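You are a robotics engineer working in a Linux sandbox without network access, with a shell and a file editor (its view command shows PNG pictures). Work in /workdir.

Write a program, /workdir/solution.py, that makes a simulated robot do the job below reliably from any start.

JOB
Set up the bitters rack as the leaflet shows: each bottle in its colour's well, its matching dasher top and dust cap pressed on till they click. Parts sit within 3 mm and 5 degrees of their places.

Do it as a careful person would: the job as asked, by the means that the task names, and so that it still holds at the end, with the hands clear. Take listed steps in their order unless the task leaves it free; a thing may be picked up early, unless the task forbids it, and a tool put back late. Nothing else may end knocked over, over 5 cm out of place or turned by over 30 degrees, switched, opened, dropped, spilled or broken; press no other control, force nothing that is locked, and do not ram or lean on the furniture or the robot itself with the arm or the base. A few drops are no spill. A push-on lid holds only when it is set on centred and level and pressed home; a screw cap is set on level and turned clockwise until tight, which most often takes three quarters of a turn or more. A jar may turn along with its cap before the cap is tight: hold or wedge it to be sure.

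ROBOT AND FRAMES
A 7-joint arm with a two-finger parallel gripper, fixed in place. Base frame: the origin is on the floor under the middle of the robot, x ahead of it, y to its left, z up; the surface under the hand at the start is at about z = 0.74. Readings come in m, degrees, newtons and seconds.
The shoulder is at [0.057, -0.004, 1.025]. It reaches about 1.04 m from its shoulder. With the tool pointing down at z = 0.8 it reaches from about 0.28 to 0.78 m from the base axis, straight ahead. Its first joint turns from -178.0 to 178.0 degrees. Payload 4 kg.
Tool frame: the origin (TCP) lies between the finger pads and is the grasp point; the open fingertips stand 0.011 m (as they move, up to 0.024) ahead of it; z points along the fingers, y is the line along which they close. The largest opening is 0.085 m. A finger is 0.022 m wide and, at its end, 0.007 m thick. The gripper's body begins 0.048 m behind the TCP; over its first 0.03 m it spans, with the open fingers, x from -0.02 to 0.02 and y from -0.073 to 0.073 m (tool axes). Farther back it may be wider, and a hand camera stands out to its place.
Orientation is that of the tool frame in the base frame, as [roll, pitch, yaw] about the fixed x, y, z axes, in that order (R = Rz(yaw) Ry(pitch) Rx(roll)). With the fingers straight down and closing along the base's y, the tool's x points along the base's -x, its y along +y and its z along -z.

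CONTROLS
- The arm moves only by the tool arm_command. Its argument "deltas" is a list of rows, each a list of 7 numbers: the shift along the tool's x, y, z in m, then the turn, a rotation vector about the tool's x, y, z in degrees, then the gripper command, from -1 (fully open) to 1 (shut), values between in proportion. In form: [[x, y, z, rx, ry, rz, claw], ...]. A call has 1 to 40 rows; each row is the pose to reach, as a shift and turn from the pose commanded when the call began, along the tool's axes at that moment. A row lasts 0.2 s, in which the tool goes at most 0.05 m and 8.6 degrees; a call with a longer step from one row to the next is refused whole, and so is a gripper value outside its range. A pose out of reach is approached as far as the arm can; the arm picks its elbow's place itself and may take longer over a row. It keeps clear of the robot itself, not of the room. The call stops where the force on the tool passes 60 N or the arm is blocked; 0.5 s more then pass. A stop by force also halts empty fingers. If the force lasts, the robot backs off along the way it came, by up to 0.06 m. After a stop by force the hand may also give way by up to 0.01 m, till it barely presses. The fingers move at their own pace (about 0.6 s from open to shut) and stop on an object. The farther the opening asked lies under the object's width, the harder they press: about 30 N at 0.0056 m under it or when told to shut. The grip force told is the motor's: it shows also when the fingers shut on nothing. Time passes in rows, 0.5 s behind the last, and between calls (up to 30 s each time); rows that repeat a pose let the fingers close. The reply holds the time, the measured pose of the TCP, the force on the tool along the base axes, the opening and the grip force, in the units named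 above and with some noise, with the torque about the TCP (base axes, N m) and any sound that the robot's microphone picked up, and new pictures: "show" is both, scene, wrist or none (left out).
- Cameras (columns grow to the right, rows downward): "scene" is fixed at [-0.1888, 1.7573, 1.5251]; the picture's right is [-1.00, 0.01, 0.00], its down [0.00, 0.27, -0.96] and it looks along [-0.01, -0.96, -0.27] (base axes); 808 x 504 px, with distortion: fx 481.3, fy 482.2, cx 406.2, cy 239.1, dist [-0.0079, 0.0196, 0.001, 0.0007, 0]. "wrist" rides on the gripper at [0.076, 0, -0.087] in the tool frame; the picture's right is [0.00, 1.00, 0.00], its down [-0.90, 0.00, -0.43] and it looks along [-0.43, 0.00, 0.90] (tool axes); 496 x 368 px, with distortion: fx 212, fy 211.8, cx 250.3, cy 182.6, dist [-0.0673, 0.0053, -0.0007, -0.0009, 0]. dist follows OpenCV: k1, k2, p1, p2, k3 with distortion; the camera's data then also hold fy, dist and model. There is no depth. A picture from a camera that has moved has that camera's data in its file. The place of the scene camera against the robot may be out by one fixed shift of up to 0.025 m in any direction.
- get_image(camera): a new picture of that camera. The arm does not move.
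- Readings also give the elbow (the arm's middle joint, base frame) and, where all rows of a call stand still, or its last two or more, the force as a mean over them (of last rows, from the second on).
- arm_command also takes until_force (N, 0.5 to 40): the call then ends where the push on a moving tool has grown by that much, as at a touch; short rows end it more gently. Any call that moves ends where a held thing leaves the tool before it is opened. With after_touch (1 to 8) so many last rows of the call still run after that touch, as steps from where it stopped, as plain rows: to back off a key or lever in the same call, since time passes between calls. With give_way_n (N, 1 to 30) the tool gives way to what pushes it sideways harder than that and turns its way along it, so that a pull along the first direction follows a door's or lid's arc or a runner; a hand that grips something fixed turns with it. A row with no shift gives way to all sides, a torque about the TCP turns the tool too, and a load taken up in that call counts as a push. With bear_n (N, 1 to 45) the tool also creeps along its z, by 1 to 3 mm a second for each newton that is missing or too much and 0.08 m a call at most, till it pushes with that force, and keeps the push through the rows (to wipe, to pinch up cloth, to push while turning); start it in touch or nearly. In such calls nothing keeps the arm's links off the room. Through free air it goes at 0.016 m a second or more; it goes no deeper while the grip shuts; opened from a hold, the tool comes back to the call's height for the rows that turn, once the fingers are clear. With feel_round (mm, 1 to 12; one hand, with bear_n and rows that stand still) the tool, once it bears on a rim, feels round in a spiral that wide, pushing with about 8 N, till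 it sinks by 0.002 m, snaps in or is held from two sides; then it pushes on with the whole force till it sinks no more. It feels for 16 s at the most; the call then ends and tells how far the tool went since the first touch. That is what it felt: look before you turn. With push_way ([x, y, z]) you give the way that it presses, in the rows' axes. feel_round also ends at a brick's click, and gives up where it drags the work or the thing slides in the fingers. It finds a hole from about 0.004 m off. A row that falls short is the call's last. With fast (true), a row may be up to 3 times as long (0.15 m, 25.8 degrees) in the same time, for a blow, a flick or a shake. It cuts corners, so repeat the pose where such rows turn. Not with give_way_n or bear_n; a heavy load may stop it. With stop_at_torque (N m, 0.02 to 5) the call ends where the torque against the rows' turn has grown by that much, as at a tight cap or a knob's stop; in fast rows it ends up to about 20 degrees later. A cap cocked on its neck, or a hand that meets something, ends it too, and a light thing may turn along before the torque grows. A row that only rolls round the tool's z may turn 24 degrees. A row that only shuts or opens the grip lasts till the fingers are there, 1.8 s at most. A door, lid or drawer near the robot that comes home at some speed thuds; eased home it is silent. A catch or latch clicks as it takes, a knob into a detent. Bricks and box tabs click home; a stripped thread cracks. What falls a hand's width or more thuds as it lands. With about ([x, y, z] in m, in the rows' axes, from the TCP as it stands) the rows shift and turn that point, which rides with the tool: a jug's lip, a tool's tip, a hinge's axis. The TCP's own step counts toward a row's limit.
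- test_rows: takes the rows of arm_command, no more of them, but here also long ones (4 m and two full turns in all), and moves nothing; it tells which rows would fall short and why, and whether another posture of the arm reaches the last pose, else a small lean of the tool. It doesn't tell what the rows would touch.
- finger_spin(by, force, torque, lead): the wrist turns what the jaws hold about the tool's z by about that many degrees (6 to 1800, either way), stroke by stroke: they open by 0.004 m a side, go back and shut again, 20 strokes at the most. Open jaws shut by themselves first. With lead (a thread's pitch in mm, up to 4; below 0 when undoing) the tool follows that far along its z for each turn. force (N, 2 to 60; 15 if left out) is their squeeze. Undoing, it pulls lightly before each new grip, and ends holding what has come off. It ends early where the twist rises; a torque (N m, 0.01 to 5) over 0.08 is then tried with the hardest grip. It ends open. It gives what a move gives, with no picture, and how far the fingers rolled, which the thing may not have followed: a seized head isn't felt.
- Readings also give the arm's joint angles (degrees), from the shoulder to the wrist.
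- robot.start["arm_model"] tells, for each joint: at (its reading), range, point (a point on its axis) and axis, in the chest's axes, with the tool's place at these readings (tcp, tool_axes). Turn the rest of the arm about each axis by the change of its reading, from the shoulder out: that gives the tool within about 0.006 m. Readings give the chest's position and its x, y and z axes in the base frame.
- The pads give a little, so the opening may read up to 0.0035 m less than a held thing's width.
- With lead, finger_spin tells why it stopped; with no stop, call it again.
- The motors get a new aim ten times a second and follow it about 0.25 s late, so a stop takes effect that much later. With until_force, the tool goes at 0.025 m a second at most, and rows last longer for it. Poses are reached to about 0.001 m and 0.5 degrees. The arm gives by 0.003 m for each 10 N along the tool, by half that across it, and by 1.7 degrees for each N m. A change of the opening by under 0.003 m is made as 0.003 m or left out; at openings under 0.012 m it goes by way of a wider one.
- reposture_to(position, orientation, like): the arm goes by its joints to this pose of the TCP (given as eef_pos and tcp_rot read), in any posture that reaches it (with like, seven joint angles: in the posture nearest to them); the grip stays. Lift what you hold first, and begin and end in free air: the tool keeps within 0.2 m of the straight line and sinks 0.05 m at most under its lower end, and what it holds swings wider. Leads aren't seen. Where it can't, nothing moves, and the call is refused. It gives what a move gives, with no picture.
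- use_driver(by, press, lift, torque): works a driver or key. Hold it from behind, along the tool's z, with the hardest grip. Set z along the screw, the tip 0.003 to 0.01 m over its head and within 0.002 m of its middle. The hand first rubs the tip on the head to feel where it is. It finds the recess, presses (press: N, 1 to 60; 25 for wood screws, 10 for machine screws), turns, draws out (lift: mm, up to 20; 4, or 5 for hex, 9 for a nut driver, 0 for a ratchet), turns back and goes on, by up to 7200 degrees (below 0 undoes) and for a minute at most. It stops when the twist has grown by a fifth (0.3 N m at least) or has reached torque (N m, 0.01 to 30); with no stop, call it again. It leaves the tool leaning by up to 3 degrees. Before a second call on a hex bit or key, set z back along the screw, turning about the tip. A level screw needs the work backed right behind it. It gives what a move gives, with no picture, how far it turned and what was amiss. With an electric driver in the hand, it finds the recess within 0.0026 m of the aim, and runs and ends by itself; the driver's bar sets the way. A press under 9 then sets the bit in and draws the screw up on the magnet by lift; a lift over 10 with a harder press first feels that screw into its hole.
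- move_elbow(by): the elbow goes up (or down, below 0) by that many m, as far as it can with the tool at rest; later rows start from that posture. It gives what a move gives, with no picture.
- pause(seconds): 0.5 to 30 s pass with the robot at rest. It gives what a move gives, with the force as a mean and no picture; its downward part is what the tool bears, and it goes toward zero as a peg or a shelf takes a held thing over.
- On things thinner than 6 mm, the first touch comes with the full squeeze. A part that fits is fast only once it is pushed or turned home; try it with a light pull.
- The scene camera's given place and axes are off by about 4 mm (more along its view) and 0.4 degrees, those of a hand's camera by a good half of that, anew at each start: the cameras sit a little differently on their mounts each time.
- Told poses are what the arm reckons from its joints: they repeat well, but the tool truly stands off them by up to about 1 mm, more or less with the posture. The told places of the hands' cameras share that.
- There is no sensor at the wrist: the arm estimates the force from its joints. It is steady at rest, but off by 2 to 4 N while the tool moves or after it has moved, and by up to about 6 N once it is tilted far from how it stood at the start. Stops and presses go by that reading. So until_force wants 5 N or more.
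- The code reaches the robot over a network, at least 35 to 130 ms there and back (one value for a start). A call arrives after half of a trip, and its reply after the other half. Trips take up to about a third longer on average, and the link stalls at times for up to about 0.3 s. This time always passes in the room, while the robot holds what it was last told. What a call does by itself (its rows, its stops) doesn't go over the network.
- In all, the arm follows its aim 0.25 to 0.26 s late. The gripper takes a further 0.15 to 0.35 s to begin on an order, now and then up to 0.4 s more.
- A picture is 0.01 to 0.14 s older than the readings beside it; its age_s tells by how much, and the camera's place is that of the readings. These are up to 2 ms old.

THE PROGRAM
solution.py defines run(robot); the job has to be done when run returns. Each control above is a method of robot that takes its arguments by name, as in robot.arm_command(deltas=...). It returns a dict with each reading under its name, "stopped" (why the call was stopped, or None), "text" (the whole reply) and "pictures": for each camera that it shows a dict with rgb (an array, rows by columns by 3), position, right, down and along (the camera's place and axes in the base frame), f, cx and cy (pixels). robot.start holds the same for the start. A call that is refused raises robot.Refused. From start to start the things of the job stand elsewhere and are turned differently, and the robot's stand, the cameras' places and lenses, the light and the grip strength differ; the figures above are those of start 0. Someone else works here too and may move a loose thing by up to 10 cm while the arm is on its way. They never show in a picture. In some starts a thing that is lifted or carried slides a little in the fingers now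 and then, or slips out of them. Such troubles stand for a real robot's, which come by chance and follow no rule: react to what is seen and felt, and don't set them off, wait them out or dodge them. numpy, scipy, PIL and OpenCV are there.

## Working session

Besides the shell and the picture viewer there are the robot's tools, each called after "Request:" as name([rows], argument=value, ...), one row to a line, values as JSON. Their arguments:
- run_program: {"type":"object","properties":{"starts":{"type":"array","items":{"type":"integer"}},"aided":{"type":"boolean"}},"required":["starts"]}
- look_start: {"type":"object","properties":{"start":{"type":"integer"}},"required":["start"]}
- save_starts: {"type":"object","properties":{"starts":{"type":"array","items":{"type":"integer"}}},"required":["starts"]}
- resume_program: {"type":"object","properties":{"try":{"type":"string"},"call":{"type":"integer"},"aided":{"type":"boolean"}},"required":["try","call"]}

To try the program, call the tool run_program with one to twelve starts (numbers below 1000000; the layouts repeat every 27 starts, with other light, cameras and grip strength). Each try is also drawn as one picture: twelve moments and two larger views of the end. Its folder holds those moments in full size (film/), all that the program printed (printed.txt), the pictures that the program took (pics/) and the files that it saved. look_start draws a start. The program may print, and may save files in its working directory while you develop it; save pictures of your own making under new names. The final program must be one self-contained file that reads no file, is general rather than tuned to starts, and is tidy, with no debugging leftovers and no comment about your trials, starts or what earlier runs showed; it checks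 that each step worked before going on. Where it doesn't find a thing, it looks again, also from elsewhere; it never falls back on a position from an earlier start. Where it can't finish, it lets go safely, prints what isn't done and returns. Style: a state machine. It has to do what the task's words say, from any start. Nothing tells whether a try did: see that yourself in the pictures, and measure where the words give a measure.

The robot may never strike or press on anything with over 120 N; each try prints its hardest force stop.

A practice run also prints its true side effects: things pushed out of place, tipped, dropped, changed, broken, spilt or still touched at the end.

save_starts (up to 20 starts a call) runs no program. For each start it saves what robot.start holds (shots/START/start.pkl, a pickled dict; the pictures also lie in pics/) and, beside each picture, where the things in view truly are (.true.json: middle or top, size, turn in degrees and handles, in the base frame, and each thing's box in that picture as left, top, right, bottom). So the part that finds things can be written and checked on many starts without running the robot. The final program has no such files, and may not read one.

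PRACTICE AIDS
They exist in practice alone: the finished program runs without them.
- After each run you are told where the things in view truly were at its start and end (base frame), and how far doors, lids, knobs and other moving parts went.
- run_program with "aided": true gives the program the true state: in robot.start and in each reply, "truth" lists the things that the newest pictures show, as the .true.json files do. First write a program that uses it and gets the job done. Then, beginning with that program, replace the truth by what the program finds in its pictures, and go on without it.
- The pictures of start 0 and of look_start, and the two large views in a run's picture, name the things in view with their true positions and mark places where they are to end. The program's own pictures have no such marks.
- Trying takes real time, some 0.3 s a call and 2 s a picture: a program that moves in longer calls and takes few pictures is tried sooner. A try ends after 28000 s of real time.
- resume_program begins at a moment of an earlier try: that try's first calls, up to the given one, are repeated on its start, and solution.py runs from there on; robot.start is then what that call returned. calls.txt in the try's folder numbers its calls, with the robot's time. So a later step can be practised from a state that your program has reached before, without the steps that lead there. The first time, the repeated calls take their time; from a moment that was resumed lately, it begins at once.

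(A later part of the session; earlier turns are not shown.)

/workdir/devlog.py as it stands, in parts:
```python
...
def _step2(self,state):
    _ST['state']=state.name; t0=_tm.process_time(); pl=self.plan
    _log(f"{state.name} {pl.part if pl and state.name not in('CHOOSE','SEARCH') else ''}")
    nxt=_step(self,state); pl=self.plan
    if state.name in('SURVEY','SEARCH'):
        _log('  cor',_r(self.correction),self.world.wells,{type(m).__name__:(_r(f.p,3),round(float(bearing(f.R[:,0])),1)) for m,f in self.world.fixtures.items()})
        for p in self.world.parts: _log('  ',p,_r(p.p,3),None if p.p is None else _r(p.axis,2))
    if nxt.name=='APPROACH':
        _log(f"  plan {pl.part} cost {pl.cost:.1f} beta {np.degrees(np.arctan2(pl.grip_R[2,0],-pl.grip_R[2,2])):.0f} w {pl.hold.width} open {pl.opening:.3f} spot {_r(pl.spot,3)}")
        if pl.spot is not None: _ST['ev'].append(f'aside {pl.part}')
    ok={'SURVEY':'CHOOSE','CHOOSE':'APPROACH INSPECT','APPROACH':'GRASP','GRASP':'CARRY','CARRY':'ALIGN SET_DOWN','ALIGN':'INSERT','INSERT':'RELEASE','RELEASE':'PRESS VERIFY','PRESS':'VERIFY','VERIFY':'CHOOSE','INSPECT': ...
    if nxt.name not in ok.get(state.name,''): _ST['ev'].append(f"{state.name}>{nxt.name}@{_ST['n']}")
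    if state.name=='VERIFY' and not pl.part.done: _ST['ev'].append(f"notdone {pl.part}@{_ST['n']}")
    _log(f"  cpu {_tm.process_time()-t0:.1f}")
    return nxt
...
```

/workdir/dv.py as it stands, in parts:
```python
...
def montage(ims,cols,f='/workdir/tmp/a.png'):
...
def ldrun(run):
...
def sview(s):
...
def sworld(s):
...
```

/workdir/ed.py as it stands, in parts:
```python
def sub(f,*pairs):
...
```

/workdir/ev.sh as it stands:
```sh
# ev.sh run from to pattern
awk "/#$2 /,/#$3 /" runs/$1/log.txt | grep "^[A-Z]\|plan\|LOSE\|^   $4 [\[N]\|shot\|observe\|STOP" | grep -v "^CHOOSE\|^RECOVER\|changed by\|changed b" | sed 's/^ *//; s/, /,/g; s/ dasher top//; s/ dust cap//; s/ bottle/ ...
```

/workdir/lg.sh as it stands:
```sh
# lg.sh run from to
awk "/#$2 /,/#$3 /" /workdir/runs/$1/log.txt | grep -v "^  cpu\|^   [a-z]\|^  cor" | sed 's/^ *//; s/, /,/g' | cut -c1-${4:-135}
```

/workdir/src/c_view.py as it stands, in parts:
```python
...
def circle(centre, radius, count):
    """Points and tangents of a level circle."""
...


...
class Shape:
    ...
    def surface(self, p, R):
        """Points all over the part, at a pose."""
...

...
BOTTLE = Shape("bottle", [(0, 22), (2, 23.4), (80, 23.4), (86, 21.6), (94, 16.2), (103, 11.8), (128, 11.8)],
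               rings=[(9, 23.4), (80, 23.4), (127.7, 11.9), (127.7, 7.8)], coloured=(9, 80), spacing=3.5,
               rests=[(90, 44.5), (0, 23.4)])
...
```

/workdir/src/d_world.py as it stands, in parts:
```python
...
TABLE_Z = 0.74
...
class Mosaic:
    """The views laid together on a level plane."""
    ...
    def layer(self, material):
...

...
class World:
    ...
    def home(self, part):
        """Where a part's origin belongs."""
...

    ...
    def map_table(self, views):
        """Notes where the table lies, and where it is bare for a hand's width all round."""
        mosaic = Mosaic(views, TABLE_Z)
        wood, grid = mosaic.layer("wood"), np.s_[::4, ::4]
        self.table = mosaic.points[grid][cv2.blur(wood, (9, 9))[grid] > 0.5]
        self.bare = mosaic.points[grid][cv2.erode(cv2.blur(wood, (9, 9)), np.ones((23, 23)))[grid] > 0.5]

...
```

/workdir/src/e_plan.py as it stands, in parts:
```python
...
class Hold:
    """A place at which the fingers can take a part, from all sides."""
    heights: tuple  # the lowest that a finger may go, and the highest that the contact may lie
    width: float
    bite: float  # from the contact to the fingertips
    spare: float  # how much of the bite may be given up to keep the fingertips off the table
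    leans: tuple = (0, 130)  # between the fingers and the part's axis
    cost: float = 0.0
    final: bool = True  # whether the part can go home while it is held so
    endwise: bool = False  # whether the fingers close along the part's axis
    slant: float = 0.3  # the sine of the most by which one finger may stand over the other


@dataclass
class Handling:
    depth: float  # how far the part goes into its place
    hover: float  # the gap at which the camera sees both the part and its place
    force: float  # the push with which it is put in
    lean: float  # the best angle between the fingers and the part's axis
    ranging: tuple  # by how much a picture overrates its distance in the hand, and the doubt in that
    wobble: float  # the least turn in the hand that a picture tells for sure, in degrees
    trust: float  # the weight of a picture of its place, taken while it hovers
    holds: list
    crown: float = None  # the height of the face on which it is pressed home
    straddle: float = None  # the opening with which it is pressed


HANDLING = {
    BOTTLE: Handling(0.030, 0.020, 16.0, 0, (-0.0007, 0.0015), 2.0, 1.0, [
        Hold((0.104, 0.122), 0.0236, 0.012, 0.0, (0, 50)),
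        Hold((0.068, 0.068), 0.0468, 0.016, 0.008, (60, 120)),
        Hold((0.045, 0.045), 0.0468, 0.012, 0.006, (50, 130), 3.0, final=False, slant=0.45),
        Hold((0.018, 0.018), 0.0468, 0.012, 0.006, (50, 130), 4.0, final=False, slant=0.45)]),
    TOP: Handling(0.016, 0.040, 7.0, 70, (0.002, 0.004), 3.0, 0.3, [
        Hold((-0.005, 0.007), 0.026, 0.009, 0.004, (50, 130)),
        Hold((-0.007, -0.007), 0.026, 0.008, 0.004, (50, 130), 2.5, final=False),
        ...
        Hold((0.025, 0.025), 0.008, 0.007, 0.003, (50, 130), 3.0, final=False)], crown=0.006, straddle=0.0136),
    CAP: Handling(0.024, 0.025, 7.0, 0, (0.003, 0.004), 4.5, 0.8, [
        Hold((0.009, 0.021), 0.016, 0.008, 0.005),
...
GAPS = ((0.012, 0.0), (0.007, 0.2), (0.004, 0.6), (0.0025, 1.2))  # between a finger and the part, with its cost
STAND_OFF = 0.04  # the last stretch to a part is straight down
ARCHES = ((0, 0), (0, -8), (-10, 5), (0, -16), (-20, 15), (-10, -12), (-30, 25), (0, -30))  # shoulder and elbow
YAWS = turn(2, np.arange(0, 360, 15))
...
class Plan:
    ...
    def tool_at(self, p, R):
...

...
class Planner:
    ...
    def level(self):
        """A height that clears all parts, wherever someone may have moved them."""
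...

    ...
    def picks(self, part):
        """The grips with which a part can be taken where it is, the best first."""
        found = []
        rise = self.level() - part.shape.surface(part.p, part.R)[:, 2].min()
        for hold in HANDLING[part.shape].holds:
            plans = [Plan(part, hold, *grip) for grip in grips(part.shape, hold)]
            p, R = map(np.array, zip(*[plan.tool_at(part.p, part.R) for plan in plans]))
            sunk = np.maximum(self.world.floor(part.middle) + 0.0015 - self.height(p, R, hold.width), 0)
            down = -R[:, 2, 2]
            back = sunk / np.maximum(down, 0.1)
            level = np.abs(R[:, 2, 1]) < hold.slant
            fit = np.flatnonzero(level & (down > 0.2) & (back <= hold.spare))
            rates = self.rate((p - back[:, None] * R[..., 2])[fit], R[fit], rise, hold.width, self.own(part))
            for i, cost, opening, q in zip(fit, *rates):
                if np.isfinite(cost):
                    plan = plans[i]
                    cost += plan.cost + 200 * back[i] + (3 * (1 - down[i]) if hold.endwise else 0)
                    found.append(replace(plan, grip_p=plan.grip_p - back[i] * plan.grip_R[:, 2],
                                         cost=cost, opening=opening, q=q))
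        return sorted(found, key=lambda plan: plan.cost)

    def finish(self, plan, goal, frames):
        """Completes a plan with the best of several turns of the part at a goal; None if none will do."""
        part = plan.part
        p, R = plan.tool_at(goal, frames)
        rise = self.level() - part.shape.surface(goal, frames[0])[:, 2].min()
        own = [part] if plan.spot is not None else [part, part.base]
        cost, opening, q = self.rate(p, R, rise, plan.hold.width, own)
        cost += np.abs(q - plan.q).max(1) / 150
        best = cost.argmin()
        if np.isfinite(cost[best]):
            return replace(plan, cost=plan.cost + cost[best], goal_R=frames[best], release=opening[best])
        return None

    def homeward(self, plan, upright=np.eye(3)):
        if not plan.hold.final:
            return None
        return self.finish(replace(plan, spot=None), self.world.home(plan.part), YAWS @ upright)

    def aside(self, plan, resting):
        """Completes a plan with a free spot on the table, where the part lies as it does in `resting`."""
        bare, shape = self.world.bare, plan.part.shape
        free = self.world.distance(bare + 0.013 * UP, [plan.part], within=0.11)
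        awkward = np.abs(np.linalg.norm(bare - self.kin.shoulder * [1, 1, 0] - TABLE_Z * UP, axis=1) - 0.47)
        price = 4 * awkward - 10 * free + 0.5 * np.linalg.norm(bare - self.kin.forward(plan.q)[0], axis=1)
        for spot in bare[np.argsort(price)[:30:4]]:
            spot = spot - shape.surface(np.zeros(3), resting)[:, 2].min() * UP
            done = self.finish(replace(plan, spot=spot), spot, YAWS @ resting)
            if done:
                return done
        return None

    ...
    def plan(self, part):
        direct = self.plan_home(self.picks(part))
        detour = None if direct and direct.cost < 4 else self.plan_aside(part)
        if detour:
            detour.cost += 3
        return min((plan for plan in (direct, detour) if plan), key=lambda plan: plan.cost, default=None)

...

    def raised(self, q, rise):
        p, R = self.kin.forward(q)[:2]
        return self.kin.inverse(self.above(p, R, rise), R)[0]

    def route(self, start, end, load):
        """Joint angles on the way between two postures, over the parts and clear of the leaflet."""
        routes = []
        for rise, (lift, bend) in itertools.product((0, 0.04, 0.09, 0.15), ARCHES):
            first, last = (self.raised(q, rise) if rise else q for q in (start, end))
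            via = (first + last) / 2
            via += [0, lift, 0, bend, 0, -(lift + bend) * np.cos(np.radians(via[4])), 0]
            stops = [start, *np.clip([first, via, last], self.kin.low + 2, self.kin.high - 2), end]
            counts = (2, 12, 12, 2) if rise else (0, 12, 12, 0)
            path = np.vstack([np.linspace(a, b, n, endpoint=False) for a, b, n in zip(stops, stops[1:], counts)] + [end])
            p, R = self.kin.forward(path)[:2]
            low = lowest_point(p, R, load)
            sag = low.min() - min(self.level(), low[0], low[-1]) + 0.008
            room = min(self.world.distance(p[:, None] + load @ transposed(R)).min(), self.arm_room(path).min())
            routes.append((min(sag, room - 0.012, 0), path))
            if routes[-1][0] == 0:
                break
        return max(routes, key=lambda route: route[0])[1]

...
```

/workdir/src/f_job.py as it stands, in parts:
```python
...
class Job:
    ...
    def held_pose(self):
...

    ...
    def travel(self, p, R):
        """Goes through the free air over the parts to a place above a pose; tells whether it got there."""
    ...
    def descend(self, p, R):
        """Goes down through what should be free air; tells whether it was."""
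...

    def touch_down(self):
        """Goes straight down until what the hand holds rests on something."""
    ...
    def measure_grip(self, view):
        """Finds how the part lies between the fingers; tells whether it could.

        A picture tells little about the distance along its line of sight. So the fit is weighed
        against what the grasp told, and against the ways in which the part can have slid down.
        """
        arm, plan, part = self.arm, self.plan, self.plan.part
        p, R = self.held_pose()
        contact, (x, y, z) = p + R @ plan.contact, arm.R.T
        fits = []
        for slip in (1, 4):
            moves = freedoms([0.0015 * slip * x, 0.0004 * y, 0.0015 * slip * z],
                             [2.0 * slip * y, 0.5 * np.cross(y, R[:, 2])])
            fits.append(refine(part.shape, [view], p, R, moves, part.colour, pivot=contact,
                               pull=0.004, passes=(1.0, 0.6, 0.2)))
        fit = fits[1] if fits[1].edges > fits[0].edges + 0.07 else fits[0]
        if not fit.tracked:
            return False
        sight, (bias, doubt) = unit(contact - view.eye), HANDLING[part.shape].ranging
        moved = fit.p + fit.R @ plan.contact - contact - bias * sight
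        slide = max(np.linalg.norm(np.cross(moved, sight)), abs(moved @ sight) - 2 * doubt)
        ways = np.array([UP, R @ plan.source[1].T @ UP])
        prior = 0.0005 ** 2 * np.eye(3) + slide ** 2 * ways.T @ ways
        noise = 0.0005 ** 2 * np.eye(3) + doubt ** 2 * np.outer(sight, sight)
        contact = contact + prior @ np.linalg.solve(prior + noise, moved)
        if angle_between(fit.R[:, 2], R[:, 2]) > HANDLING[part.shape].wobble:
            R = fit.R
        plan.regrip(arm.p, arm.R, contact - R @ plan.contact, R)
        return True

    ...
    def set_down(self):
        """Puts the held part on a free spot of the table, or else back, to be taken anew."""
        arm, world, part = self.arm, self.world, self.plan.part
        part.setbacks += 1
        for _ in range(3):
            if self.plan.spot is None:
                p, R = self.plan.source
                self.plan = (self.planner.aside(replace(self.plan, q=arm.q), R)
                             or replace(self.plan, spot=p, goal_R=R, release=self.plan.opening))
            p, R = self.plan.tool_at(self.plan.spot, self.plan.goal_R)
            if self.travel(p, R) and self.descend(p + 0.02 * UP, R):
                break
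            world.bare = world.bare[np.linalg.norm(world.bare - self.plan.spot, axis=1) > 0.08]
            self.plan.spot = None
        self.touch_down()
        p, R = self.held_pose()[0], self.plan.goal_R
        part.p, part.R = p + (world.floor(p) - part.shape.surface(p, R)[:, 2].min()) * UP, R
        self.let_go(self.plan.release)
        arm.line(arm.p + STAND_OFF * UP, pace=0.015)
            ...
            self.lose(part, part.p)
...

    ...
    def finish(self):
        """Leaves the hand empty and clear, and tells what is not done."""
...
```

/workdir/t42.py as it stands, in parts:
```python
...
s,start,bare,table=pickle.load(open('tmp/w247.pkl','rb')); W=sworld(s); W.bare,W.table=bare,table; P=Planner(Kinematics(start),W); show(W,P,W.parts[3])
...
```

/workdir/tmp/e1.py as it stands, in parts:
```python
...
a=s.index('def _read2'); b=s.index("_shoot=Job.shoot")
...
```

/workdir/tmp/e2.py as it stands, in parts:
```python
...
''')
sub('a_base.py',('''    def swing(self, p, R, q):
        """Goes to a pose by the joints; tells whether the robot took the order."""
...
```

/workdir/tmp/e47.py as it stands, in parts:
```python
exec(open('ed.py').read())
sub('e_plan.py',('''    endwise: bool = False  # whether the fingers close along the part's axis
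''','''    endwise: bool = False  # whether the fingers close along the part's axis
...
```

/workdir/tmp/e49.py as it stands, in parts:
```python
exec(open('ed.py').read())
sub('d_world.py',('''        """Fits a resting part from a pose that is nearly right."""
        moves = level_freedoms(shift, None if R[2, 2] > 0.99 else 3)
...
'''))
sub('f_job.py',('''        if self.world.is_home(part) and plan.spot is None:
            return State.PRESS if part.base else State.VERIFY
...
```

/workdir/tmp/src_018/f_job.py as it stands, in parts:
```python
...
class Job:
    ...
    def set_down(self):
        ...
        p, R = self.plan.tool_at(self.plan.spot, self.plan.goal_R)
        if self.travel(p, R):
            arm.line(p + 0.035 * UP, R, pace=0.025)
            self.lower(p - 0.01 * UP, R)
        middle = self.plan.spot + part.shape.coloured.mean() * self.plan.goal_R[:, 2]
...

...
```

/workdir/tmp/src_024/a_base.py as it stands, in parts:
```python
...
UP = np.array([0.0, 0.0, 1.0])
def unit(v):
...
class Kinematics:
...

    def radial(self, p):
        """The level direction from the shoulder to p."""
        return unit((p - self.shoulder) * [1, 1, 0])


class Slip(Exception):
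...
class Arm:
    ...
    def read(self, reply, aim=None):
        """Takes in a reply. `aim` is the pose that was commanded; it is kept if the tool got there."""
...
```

```bash
cd /workdir; sh lg.sh 026_start4 66 90 150 | grep -v "^CHOOSE\|^route"; sh ev.sh 026_start1 160 196 "orange bottle" 900
```

```text
#66 t151.2 p[0.5153,0.4272,0.8123] w0.048 F[-1.5,0.2,-0.6] q[61,73,2,38,35,92,33]  
shot 18
observe True d[0.6,-2.5,0.0] a0.4 err[0.1,-1.6,-0.6] tilt 90.0/90
GRASP yellow bottle
#67 t153.1 p[0.5169,0.4247,0.8126] w0.048 F[-1.4,-0.2,-1.6] q[60,72,2,39,35,92,33]  
#68 t155.7 p[0.5169,0.4247,0.7725] w0.048 F[-1.4,0.5,-1.2] q[60,76,2,38,35,89,32]  
#69 t157.6 p[0.5169,0.4247,0.7727] w0.0244 F[-1.4,0.5,-1.1] q[60,76,2,39,35,89,32]  
CARRY yellow bottle
#70 t159.8 p[0.5167,0.4246,0.9258] w0.0236 F[-1.3,0.4,-4.0] q[61,66,2,33,36,102,41]  
#71 t163.0 p[0.56,0.1497,1.0713] w0.0236 F[0.2,-0.1,-2.5] q[14,45,0,37,-4,114,78]  
#72 t165.9 p[0.6272,-0.0859,1.0205] w0.0236 F[2.3,1.5,-5.0] q[-33,45,-3,64,-45,89,114]  
#73 t166.9 p[0.6273,-0.0856,1.0207] w0.0236 F[2.4,1.4,-5.1] q[-33,45,-2,64,-45,89,114]  
ALIGN yellow bottle
#74 t171.5 p[0.628,-0.0857,0.9272] w0.0236 F[2.9,-1.2,-4.2] q[-33,51,-2,70,-46,81,124]  
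#75 t172.3 p[0.628,-0.0857,0.9274] w0.0236 F[2.9,-1.1,-4.2] q[-33,51,-2,70,-46,81,124]  
shot 19
fit bottle d[-1.4,-3.8,-0.2] a2.2 e0.44 m0.00 err[-15.4,-57.0,-36.8] tilt 2.3/66
fit bottle d[-1.0,-3.9,-2.3] a2.4 e0.44 m0.00 err[-15.1,-56.8,-38.9] tilt 2.5/66
grip True err[-15.4,-57.2,-36.6] tilt 2.3/66
fit tray d[-0.9,0.8,0.0] a0.0 e0.36 m0.47 
#76 t173.8 p[0.6263,-0.0856,0.9275] w0.0236 F[3.1,-1.1,-3.8] q[-34,52,-3,70,-47,82,125]  
#77 t174.6 p[0.6264,-0.0856,0.9278] w0.0236 F[3.1,-1.1,-3.8] q[-34,52,-3,70,-47,82,125]  
shot 20
fit bottle d[-0.2,-5.2,1.5] a2.2 e0.42 m0.00 err[-15.2,-58.6,-37.4] tilt 2.2/68
fit bottle d[-0.3,-5.0,-7.5] a1.6 e0.43 m0.00 err[-15.5,-59.0,-46.4] tilt 1.7/68
grip False err[-15.2,-55.8,-38.9] tilt 0.1/68
SET_DOWN yellow bottle
#78 t176.7 p[0.6262,-0.086,1.0208] w0.0236 F[2.4,0.1,-4.7] q[-34,46,-4,64,-46,90,116]  
#79 t182.0 p[0.5387,-0.2496,1.0067] w0.0236 F[3.0,0.5,-3.6] q[-48,49,-2,54,-36,101,28]  
#80 t187.2 p[0.3978,-0.3514,0.926] w0.0236 F[3.2,1.1,-3.8] q[-62,52,0,60,-25,100,-61]  
#81 t188.2 p[0.3978,-0.3514,0.9263] w0.0236 F[3.3,1.1,-3.7] q[-62,52,0,60,-25,100,-60]  
#82 t191.6 p[0.3978,-0.3516,0.8713] w0.0236 F[2.6,1.2,-2.8] q[-62,56,0,63,-25,94,-57] STOP:15: the force on the tool changed b 
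#83 t193.1 p[0.3976,-0.3511,0.9261] w0.0236 F[1.5,0.4,-4.3] q[-62,52,1,60,-26,100,-60]  
#84 t195.1 p[0.1898,-0.465,0.9258] w0.0236 F[0.7,-0.3,-2.7] q[-90,51,2,63,-27,98,-60]  
#85 t196.0 p[0.1901,-0.465,0.9259] w0.0236 F[0.7,-0.4,-2.9] q[-90,51,2,63,-27,98,-60]  
#86 t199.6 p[0.1909,-0.4659,0.8692] w0.0236 F[2.0,0.4,-4.9] q[-89,55,3,65,-27,93,-57] STOP:15: the force on the tool changed b 
#87 t201.0 p[0.1897,-0.4647,0.9271] w0.0236 F[1.7,-0.7,-3.5] q[-89,51,3,62,-27,99,-60]  
#88 t202.4 p[0.1172,-0.4947,0.926] w0.0236 F[1.9,0.9,-2.7] q[-97,51,7,63,-32,97,-63]  
#89 t208.5 p[0.1171,-0.4953,0.7927] w0.0236 F[0.6,0.2,-3.5] q[-98,62,6,68,-32,84,-55]  
#90 t210.5 p[0.1167,-0.4962,0.763] w0.0236 F[1.9,0.1,-2.1] q[-98,64,6,67,-33,82,-54]  
RELEASE green|VERIFY green|shot 39|LOSE orange [0.553,-0.012,0.763]|SEARCH |shot 40|orange [0.552,-0.012,0.763] [0.14,-0.99,0.0]|plan orange cost 15.9 beta 120 w 0.0468 open 0.052 spot [0.46,0.24,0.763]|APPROACH orange|shot 41|obs True d[0.3,-0.6,0.0] a0.2 err[0.1,-1.0,-0.6] tilt 90.0/90|shot 42|obs True d[1.2,-1.6,0.0] a0.5 err[0.7,-2.7,-0.6] tilt 90.0/90|GRASP orange|LOSE orange [0.552,-0.027,0.786]|SEARCH |shot 43|orange [0.554,-0.012,0.763] [0.1,-1.0,0.0]|plan orange cost 17.5 beta -120 w 0.0468 open 0.052 spot [0.46,0.24,0.763]|APPROACH orange|shot 44|obs True d[0.2,1.3,0.0] a0.6 err[-0.9,1.2,0.4] tilt 90.0/90|shot 45|obs True d[0.7,-1.4,0.0] a0.1 err[-0.3,-0.2,0.4] tilt 90.0/90|GRASP orange|LOSE orange [0.55,-0.022,0.78]|SEARCH |shot 46|orange [0.557,-0.011,0.763] [0.06,-1.0,0.0]|LOSE orange [0.557,-0.011,0.763]|plan yellow cost 0.9 beta 70 w 0.026 open 0.050 |APPROACH yellow|
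```

```bash
cd /workdir; for r in 026_start1 026_start4 026_start7 026_start11 026_start13 026_start19 026_start22 026_start26 025_start5 025_start19; do awk -v r=$r '/^  plan .* bottle/{p=$0} /^  observe/{o=$NF} /^GRASP .* bottle/{if(o ~ /90$/){printf "%s %s ", r, p; f=1}} /^  grip/{if(f) printf "G:%s %s %s ", $2,$3 $4 $5,$NF} /^SET_DOWN|^RECOVER|^RELEASE/{if(f) printf "%s ",$1} /^  observe/{if(f) printf "%s ",$0} /^CHOOSE/{if(f) print ""; f=0}' runs/$r/log.txt; done | sed 's/ bottle//; s/  plan//; s/spot None//; s/, /,/g; s/open [0-9.]*//' | cut -c1-210; cat > t45.py <<'E'
from dv import *
ims=[]
for run in ('026_start4','026_start1','026_start13'):
    SH,_=ldrun(run); s=SH[-1]; W=sworld(s); V=[sview(x) for x in SH if x['state']=='SURVEY']; W.map_table(V); M=Mosaic(V,TABLE_Z)
    im=np.uint8(np.dstack([M.layer('wood')]*3)*200); im[M.count<0.5]=(90,0,0)
    for b in W.bare: cv2.circle(im,(int((b[1]+1.1)/0.005),int((b[0]+0.4)/0.005)),1,(0,0,255),-1)
    cv2.drawMarker(im,(220,80),(0,255,0)); ims.append(im[::-1,::-1])
montage(ims,3)
E
python3 t45.py
```

```text
026_start1  yellow cost 4.8 beta 80 w 0.0468   G:True err[-0.2,0.8,-0.8] 1.9/0 RELEASE 
026_start1  orange cost 15.9 beta 120 w 0.0468  spot [0.46,0.24,0.763] RECOVER 
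026_start1  orange cost 17.5 beta -120 w 0.0468  spot [0.46,0.24,0.763] RECOVER 
026_start4  yellow cost 2.6 beta 50 w 0.0236   G:True err[-15.4,-57.2,-36.6] 2.3/66 G:False err[-15.2,-55.8,-38.9] 0.1/68 SET_DOWN   observe False d[0.0,0.0,0.0] a0.0 err[-327.3,-665.0,-40.6] tilt 90.0/0 
026_start4  purple cost 2.6 beta -40 w 0.0236   G:True err[0.1,0.4,0.2] 11.5/11 G:True err[-0.6,0.8,0.1] 0.3/1 RELEASE 
026_start4  green cost 2.9 beta 70 w 0.0468   G:True err[0.1,0.8,-0.6] 0.1/0 RELEASE 
026_start7  orange cost 1.5 beta -20 w 0.0236   G:True err[0.1,-0.1,1.0] 0.1/0 RELEASE 
026_start7  green cost 3.5 beta 70 w 0.0468   G:True err[0.2,-0.4,-0.2] 0.2/0 RELEASE 
026_start11  green cost 2.0 beta -30 w 0.0236   G:True err[-0.4,1.7,1.5] 2.4/0 G:True err[-0.5,0.8,1.3] 0.3/2 RELEASE 
026_start11  orange cost 7.7 beta 100 w 0.0468  spot [0.48,0.22,0.763] SET_DOWN   observe True d[8.5,-9.0,0.0] a0.1 err[0.8,0.2,0.4] tilt 90.0/90 
026_start11  orange cost 3.4 beta 70 w 0.0468   G:True err[-0.3,0.9,0.4] 0.2/0 RELEASE 
026_start13  green cost 10.4 beta 90 w 0.0468  spot [0.44,0.28,0.763] SET_DOWN   observe True d[-0.3,0.3,0.0] a0.6 err[-0.9,1.0,0.4] tilt 90.0/90 
026_start13  green cost 5.1 beta 60 w 0.0468  spot [0.42,0.3,0.763] SET_DOWN   observe True d[-0.2,-0.3,0.0] a0.1 err[0.2,0.0,0.4] tilt 90.0/90 
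026_start13  green cost 3.1 beta 50 w 0.0236   G:True err[-0.4,-0.9,2.3] 0.2/0 RELEASE 
026_start19  green cost 2.8 beta 50 w 0.0236   G:True err[-0.2,-0.4,-1.1] 0.2/0 RELEASE 
026_start22  yellow cost 4.9 beta 90 w 0.0468   G:True err[-0.6,-0.2,0.1] 3.1/0 G:True err[-0.5,-0.7,-0.3] 0.2/3 SET_DOWN   observe True d[11.1,6.7,0.0] a1.0 err[0.2,0.2,0.4] tilt 90.0/90 
026_start22  yellow cost 1.5 beta -20 w 0.0236   G:True err[-1.3,-0.3,1.9] 2.8/4 G:True err[-0.7,0.1,1.8] 0.0/1 RELEASE 
026_start22  orange cost 2.3 beta 50 w 0.0236   G:True err[0.1,-1.2,1.8] 0.2/0 RELEASE 
026_start22  green cost 1.6 beta -20 w 0.0236   G:True err[1.0,-0.2,0.2] 0.2/0 RELEASE 
026_start26  green cost 6.6 beta 100 w 0.0468  spot [0.52,0.14,0.763] SET_DOWN   observe True d[-2.7,-0.9,0.0] a0.0 err[0.2,-0.3,-0.6] tilt 90.0/90 
026_start26  green cost 3.0 beta -40 w 0.0236   G:True err[-0.2,0.5,0.3] 0.2/0 RELEASE 
026_start26  purple cost 2.3 beta 50 w 0.0236   G:True err[-0.3,-1.2,0.9] 0.2/0 RELEASE 
025_start5  green cost 3.8 beta 70 w 0.0468   G:True err[-0.6,0.6,-0.6] 0.2/1 RELEASE 
025_start5  orange cost 2.1 beta -20 w 0.0236   G:True err[-0.5,0.1,0.9] 0.3/0 RELEASE 
025_start19  green cost 5.1 beta 80 w 0.0468   G:True err[-0.7,0.9,0.2] 0.3/0 RELEASE 
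```

View /workdir/tmp/a.png

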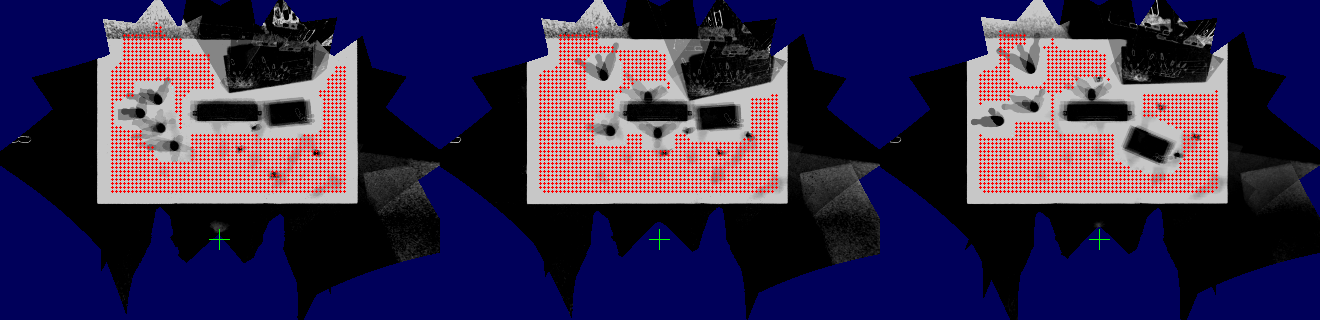

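```bash
cd /workdir; sh lg.sh 026_start22 56 81 125 | grep -v "^CHOOSE\|^route\|^shot"
```

```text
#56 t139.7 p[0.6756,-0.1274,0.9607] w0.0459 F[-1.6,2.5,-3.0] q[-30,54,-1,124,37,-88,-1]  
ALIGN yellow bottle
#57 t144.3 p[0.6761,-0.1278,0.8674] w0.0459 F[-2.0,2.0,-3.2] q[-30,68,-1,118,38,-95,5]  
#58 t145.1 p[0.6762,-0.1278,0.8677] w0.0459 F[-1.8,2.5,-3.5] q[-30,68,-1,118,38,-95,5]  
fit bottle d[-5.1,-0.6,-0.2] a2.9 e0.64 m0.93 err[-1.5,-0.3,0.6] tilt 3.1/0
fit bottle d[-5.2,-0.8,-0.2] a2.9 e0.64 m0.94 err[-1.5,-0.4,0.7] tilt 3.1/0
grip True err[-0.6,-0.2,0.1] tilt 3.1/0
fit tray d[0.0,0.0,0.0] a0.0 e0.00 m0.00 
#59 t146.3 p[0.6771,-0.1274,0.8683] w0.0459 F[-2.8,3.0,-3.2] q[-30,71,-1,117,38,-98,6]  
#60 t147.1 p[0.6771,-0.1274,0.8685] w0.0459 F[-2.8,3.0,-3.2] q[-30,71,-1,117,38,-98,6]  
fit bottle d[0.1,-0.5,-1.0] a0.7 e0.63 m0.94 err[-0.0,-0.6,-0.8] tilt 0.8/3
fit bottle d[0.1,-0.5,-1.0] a0.7 e0.63 m0.94 err[0.0,-0.6,-0.9] tilt 0.9/3
grip True err[-0.5,-0.7,-0.3] tilt 0.2/3
fit tray d[0.0,0.0,0.0] a0.0 e0.00 m0.00 
INSERT yellow bottle
#61 t148.8 p[0.6766,-0.1278,0.8568] w0.0459 F[-1.8,2.4,-2.3] q[-30,72,-1,116,38,-99,6]  
#62 t150.7 p[0.6756,-0.1277,0.8452] w0.0459 F[-5.0,1.9,-0.2] q[-30,74,-1,115,39,-100,7] STOP:6: the force on the tool changed
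#63 t151.6 p[0.6769,-0.1269,0.8564] w0.0459 F[-1.9,2.7,-4.4] q[-30,73,-2,116,39,-99,6]  
#64 t152.6 p[0.678,-0.1277,0.8572] w0.0459 F[-4.0,2.7,-3.9] q[-30,73,-2,116,38,-99,7]  
#65 t154.3 p[0.678,-0.1278,0.8469] w0.0459 F[-4.0,1.7,-0.5] q[-30,74,-2,115,38,-99,7] STOP:6: the force on the tool changed b
#66 t155.1 p[0.6784,-0.1272,0.8558] w0.0459 F[-2.0,3.4,-4.9] q[-30,73,-2,116,38,-98,7]  
#67 t156.1 p[0.6747,-0.128,0.8559] w0.0459 F[-2.3,1.4,-3.8] q[-31,73,-2,116,39,-99,7]  
#68 t157.9 p[0.6744,-0.1286,0.8433] w0.0459 F[-4.0,0.6,-1.5] q[-31,74,-2,115,39,-99,7] STOP:6: the force on the tool changed 
#69 t158.9 p[0.6752,-0.1275,0.8563] w0.0459 F[-1.6,2.8,-4.0] q[-31,72,-2,116,39,-98,7]  
#70 t159.9 p[0.6786,-0.1245,0.857] w0.0459 F[-1.8,2.1,-3.1] q[-30,72,-2,116,38,-98,7]  
#71 t161.6 p[0.6778,-0.1257,0.8472] w0.0459 F[-4.0,2.3,-0.6] q[-31,74,-2,115,39,-99,7] STOP:6: the force on the tool changed 
#72 t162.4 p[0.6774,-0.125,0.856] w0.0459 F[-1.8,1.0,-2.7] q[-31,73,-2,116,39,-98,7]  
#73 t163.4 p[0.6756,-0.1286,0.8559] w0.0459 F[-1.6,1.6,-3.5] q[-31,72,-2,116,39,-98,7]  
#74 t165.3 p[0.6748,-0.1287,0.8436] w0.0459 F[-4.5,2.8,-1.8] q[-31,74,-2,115,39,-98,8] STOP:6: the force on the tool changed 
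#75 t166.3 p[0.6762,-0.1285,0.8571] w0.0459 F[-1.8,3.1,-4.9] q[-31,72,-2,116,39,-98,7]  
#76 t167.2 p[0.6765,-0.126,0.8569] w0.0459 F[-2.4,1.5,-3.4] q[-31,73,-3,116,39,-99,8]  
#77 t169.0 p[0.6758,-0.1273,0.8452] w0.0459 F[-4.4,3.2,-2.9] q[-31,75,-3,115,39,-99,8] STOP:6: the force on the tool changed 
#78 t170.0 p[0.6768,-0.1262,0.8563] w0.0459 F[-1.8,2.6,-4.6] q[-31,73,-3,116,39,-99,8]  
#79 t170.9 p[0.6776,-0.1295,0.8568] w0.0459 F[-1.0,3.1,-4.3] q[-31,73,-3,116,39,-98,7]  
#80 t172.7 p[0.6765,-0.1288,0.8457] w0.0459 F[-5.0,1.7,-1.2] q[-31,74,-3,115,39,-98,8] STOP:6: the force on the tool changed 
#81 t173.7 p[0.6784,-0.1283,0.857] w0.0459 F[-1.9,2.3,-4.0] q[-31,73,-3,116,39,-98,8]  
```

```bash
cd /workdir; cat > tmp/e50.py <<'E'
exec(open('ed.py').read())
sub('e_plan.py',
('''    wobble: float  # the least turn in the hand that a picture tells for sure, in degrees
''',''),
('''may stand over the other
''','''may stand over the other
    wobble: float = 4.5  # the least turn in the hand that a picture tells for sure, in degrees
'''),
('(-0.0007, 0.0015), 2.0, 1.0,','(-0.0007, 0.0015), 1.0,'),
('(0.002, 0.004), 3.0, 0.3,','(0.002, 0.004), 0.3,'),
('(0.003, 0.004), 4.5, 0.8,','(0.003, 0.004), 0.8,'),
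('0.0236, 0.012, 0.0, (0, 50))','0.0236, 0.012, 0.0, (0, 50), wobble=2.0)'),
('0.026, 0.009, 0.004, (50, 130))','0.026, 0.009, 0.004, (50, 130), wobble=3.0)'),
('''STAND_OFF = 0.04''','''BOTTLE_BALANCE = 0.055  # the height of its centre of mass; a lying bottle held far from it may swing
STAND_OFF = 0.04'''),
('''                    found.append(replace(''','''                    if part.shape is BOTTLE and part.lying:
                        cost += 70 * max(abs(plan.contact[2] - BOTTLE_BALANCE) - 0.015, 0)
                    found.append(replace('''),
('''0.006, (50, 130), 4.0, final=False, slant''','''0.006, (50, 130), 3.0, final=False, slant'''),
('direct.cost < 4 else','direct.cost < 4 + 1.5 * part.setbacks else'),
('''    def finish(self, plan, goal, frames):
        """Completes a plan with the best of several turns of the part at a goal; None if none will do."""
        part = plan.part
        p, R = plan.tool_at(goal, frames)
        rise = self.level() - part.shape.surface(goal, frames[0])[:, 2].min()
''','''    def finish(self, plan, middle, frames):
        """Completes a plan with the best of several turns of the part about its middle; None if none will do."""
        part = plan.part
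        goals = middle - part.shape.coloured.mean() * frames[..., 2]
        p, R = plan.tool_at(goals, frames)
        rise = self.level() - part.shape.surface(goals[0], frames[0])[:, 2].min()
'''),
('''        if np.isfinite(cost[best]):
            return replace(plan, cost=plan.cost + cost[best], goal_R=frames[best], release=opening[best])
        return None
''','''        if not np.isfinite(cost[best]):
            return None
        return replace(plan, cost=plan.cost + cost[best], spot=None if plan.spot is None else goals[best],
                       goal_R=frames[best], release=opening[best])
'''),
('''        return self.finish(replace(plan, spot=None), self.world.home(plan.part), YAWS @ upright)''',
'''        middle = self.world.home(plan.part) + plan.part.shape.coloured.mean() * UP
        return self.finish(replace(plan, spot=None), middle, YAWS @ upright)'''),
('''        for spot in bare[np.argsort(price)[:30:4]]:
            spot = spot - shape.surface(np.zeros(3), resting)[:, 2].min() * UP
            done = self.finish(replace(plan, spot=spot), spot, YAWS @ resting)
''','''        height = shape.coloured.mean() * resting[2, 2] - shape.surface(np.zeros(3), resting)[:, 2].min()
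        for spot in bare[np.argsort(price)[:30:4]]:
            done = self.finish(replace(plan, spot=spot), spot + height * UP, YAWS @ resting)
'''))
sub('d_world.py',('np.ones((23, 23))','np.ones((33, 33))'))
sub('f_job.py',
('HANDLING[part.shape].wobble','plan.hold.wobble'),
('''            if self.travel(p, R) and self.descend(p + 0.02 * UP, R):
                break
''','''            if self.travel(p, R):
                break
'''),
('''        self.touch_down()
        p, R = self.held_pose()[0]''','''        if self.plan.spot is None or self.descend(p + 0.02 * UP, R):
            self.touch_down()
        p, R = self.held_pose()[0]'''))
E
python3 -c "exec(open('tmp/e50.py').read())"; sed -n '/def map_table/,/bare =/p' src/d_world.py; python3 t42.py; python3 t45.py
```

```text
    def map_table(self, views):
        """Notes where the table lies, and where it is bare for a hand's width all round."""
        mosaic = Mosaic(views, TABLE_Z)
        wood, grid = mosaic.layer("wood"), np.s_[::4, ::4]
        self.table = mosaic.points[grid][cv2.blur(wood, (9, 9))[grid] > 0.5]
        self.bare = mosaic.points[grid][cv2.erode(cv2.blur(wood, (9, 9)), np.ones((33, 33)))[grid] > 0.5]
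2 (np.float64(17.2), (0.018, 0.018), np.float64(0.0518), array([ 0.4605, -0.24  ,  0.7634]), array([-0.31, -0.39, -0.86])) -0.0005473400554412491
103 (np.float64(10.1), (0.045, 0.045), np.float64(0.0608), array([0.4422, 0.2235, 0.7634]), array([-0.17, -0.26, -0.95])) 0.016429875659910748
```

View /workdir/tmp/a.png

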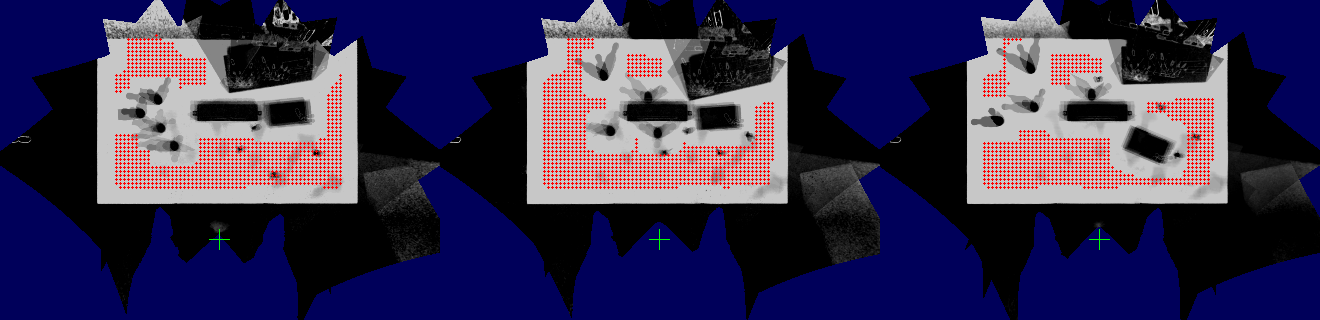

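```bash
cd /workdir; cat src/*.py > tmp/clean.py; awk 'length>120{print FILENAME": "FNR": "length}' src/*.py; python3 - <<'E'
import ast,re,collections
src=open('/workdir/tmp/clean.py').read(); t=ast.parse(src)
words=collections.Counter(re.findall(r'[A-Za-z_]\w*',src))
for n in ast.walk(t):
    if isinstance(n,(ast.FunctionDef,ast.ClassDef)) and words[n.name]<2: print('unused def',n.name)
    if isinstance(n,ast.FunctionDef):
        st={x.id for x in ast.walk(n) if isinstance(x,ast.Name) and isinstance(x.ctx,ast.Store)}|{a.arg for a in n.args.args}
        ld={x.id for x in ast.walk(n) if isinstance(x,ast.Name) and isinstance(x.ctx,ast.Load)}
        if st-ld-{'_','self'}: print(n.name,st-ld-{'_','self'})
    if isinstance(n,ast.Attribute) and isinstance(n.ctx,ast.Store) and words[n.attr]<2: print('attr',n.attr)
for n in t.body:
    if isinstance(n,ast.Assign):
        for x in ast.walk(n):
            if isinstance(x,ast.Name) and isinstance(x.ctx,ast.Store) and words[x.id]<2: print('const',x.id)
E
wc -l tmp/clean.py
```

```text
src/e_plan.py: 295: 121
unused def radial
unused def __str__
unused def survey
unused def search
unused def choose
unused def approach
unused def recover
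unused def carry
unused def align
unused def press
unused def verify
unused def set_down
unused def inspect
1814 tmp/clean.py
```

```bash
cd /workdir; cat > tmp/e51.py <<'E'
exec(open('ed.py').read())
sub('a_base.py',('''
    def radial(self, p):
        """The level direction from the shoulder to p."""
        return unit((p - self.shoulder) * [1, 1, 0])
''',''))
sub('e_plan.py',('''            path = np.vstack([np.linspace(a, b, n, endpoint=False) for a, b, n in zip(stops, stops[1:], counts)] + [end])
''','''            legs = [np.linspace(a, b, n, endpoint=False) for a, b, n in zip(stops, stops[1:], counts)]
            path = np.vstack(legs + [end])
'''),
('''    def raised(self, q, rise):
''','''    def raised(self, q, rise):
        """The posture in which the tool stands that much higher."""
'''))
E
python3 -c "exec(open('tmp/e51.py').read())"; sed -i "s/'APPROACH':'GRASP'/'APPROACH':'GRASP'/" devlog.py; sh mk.sh; cp -r src tmp/src_027
```

```text
(no output)
```

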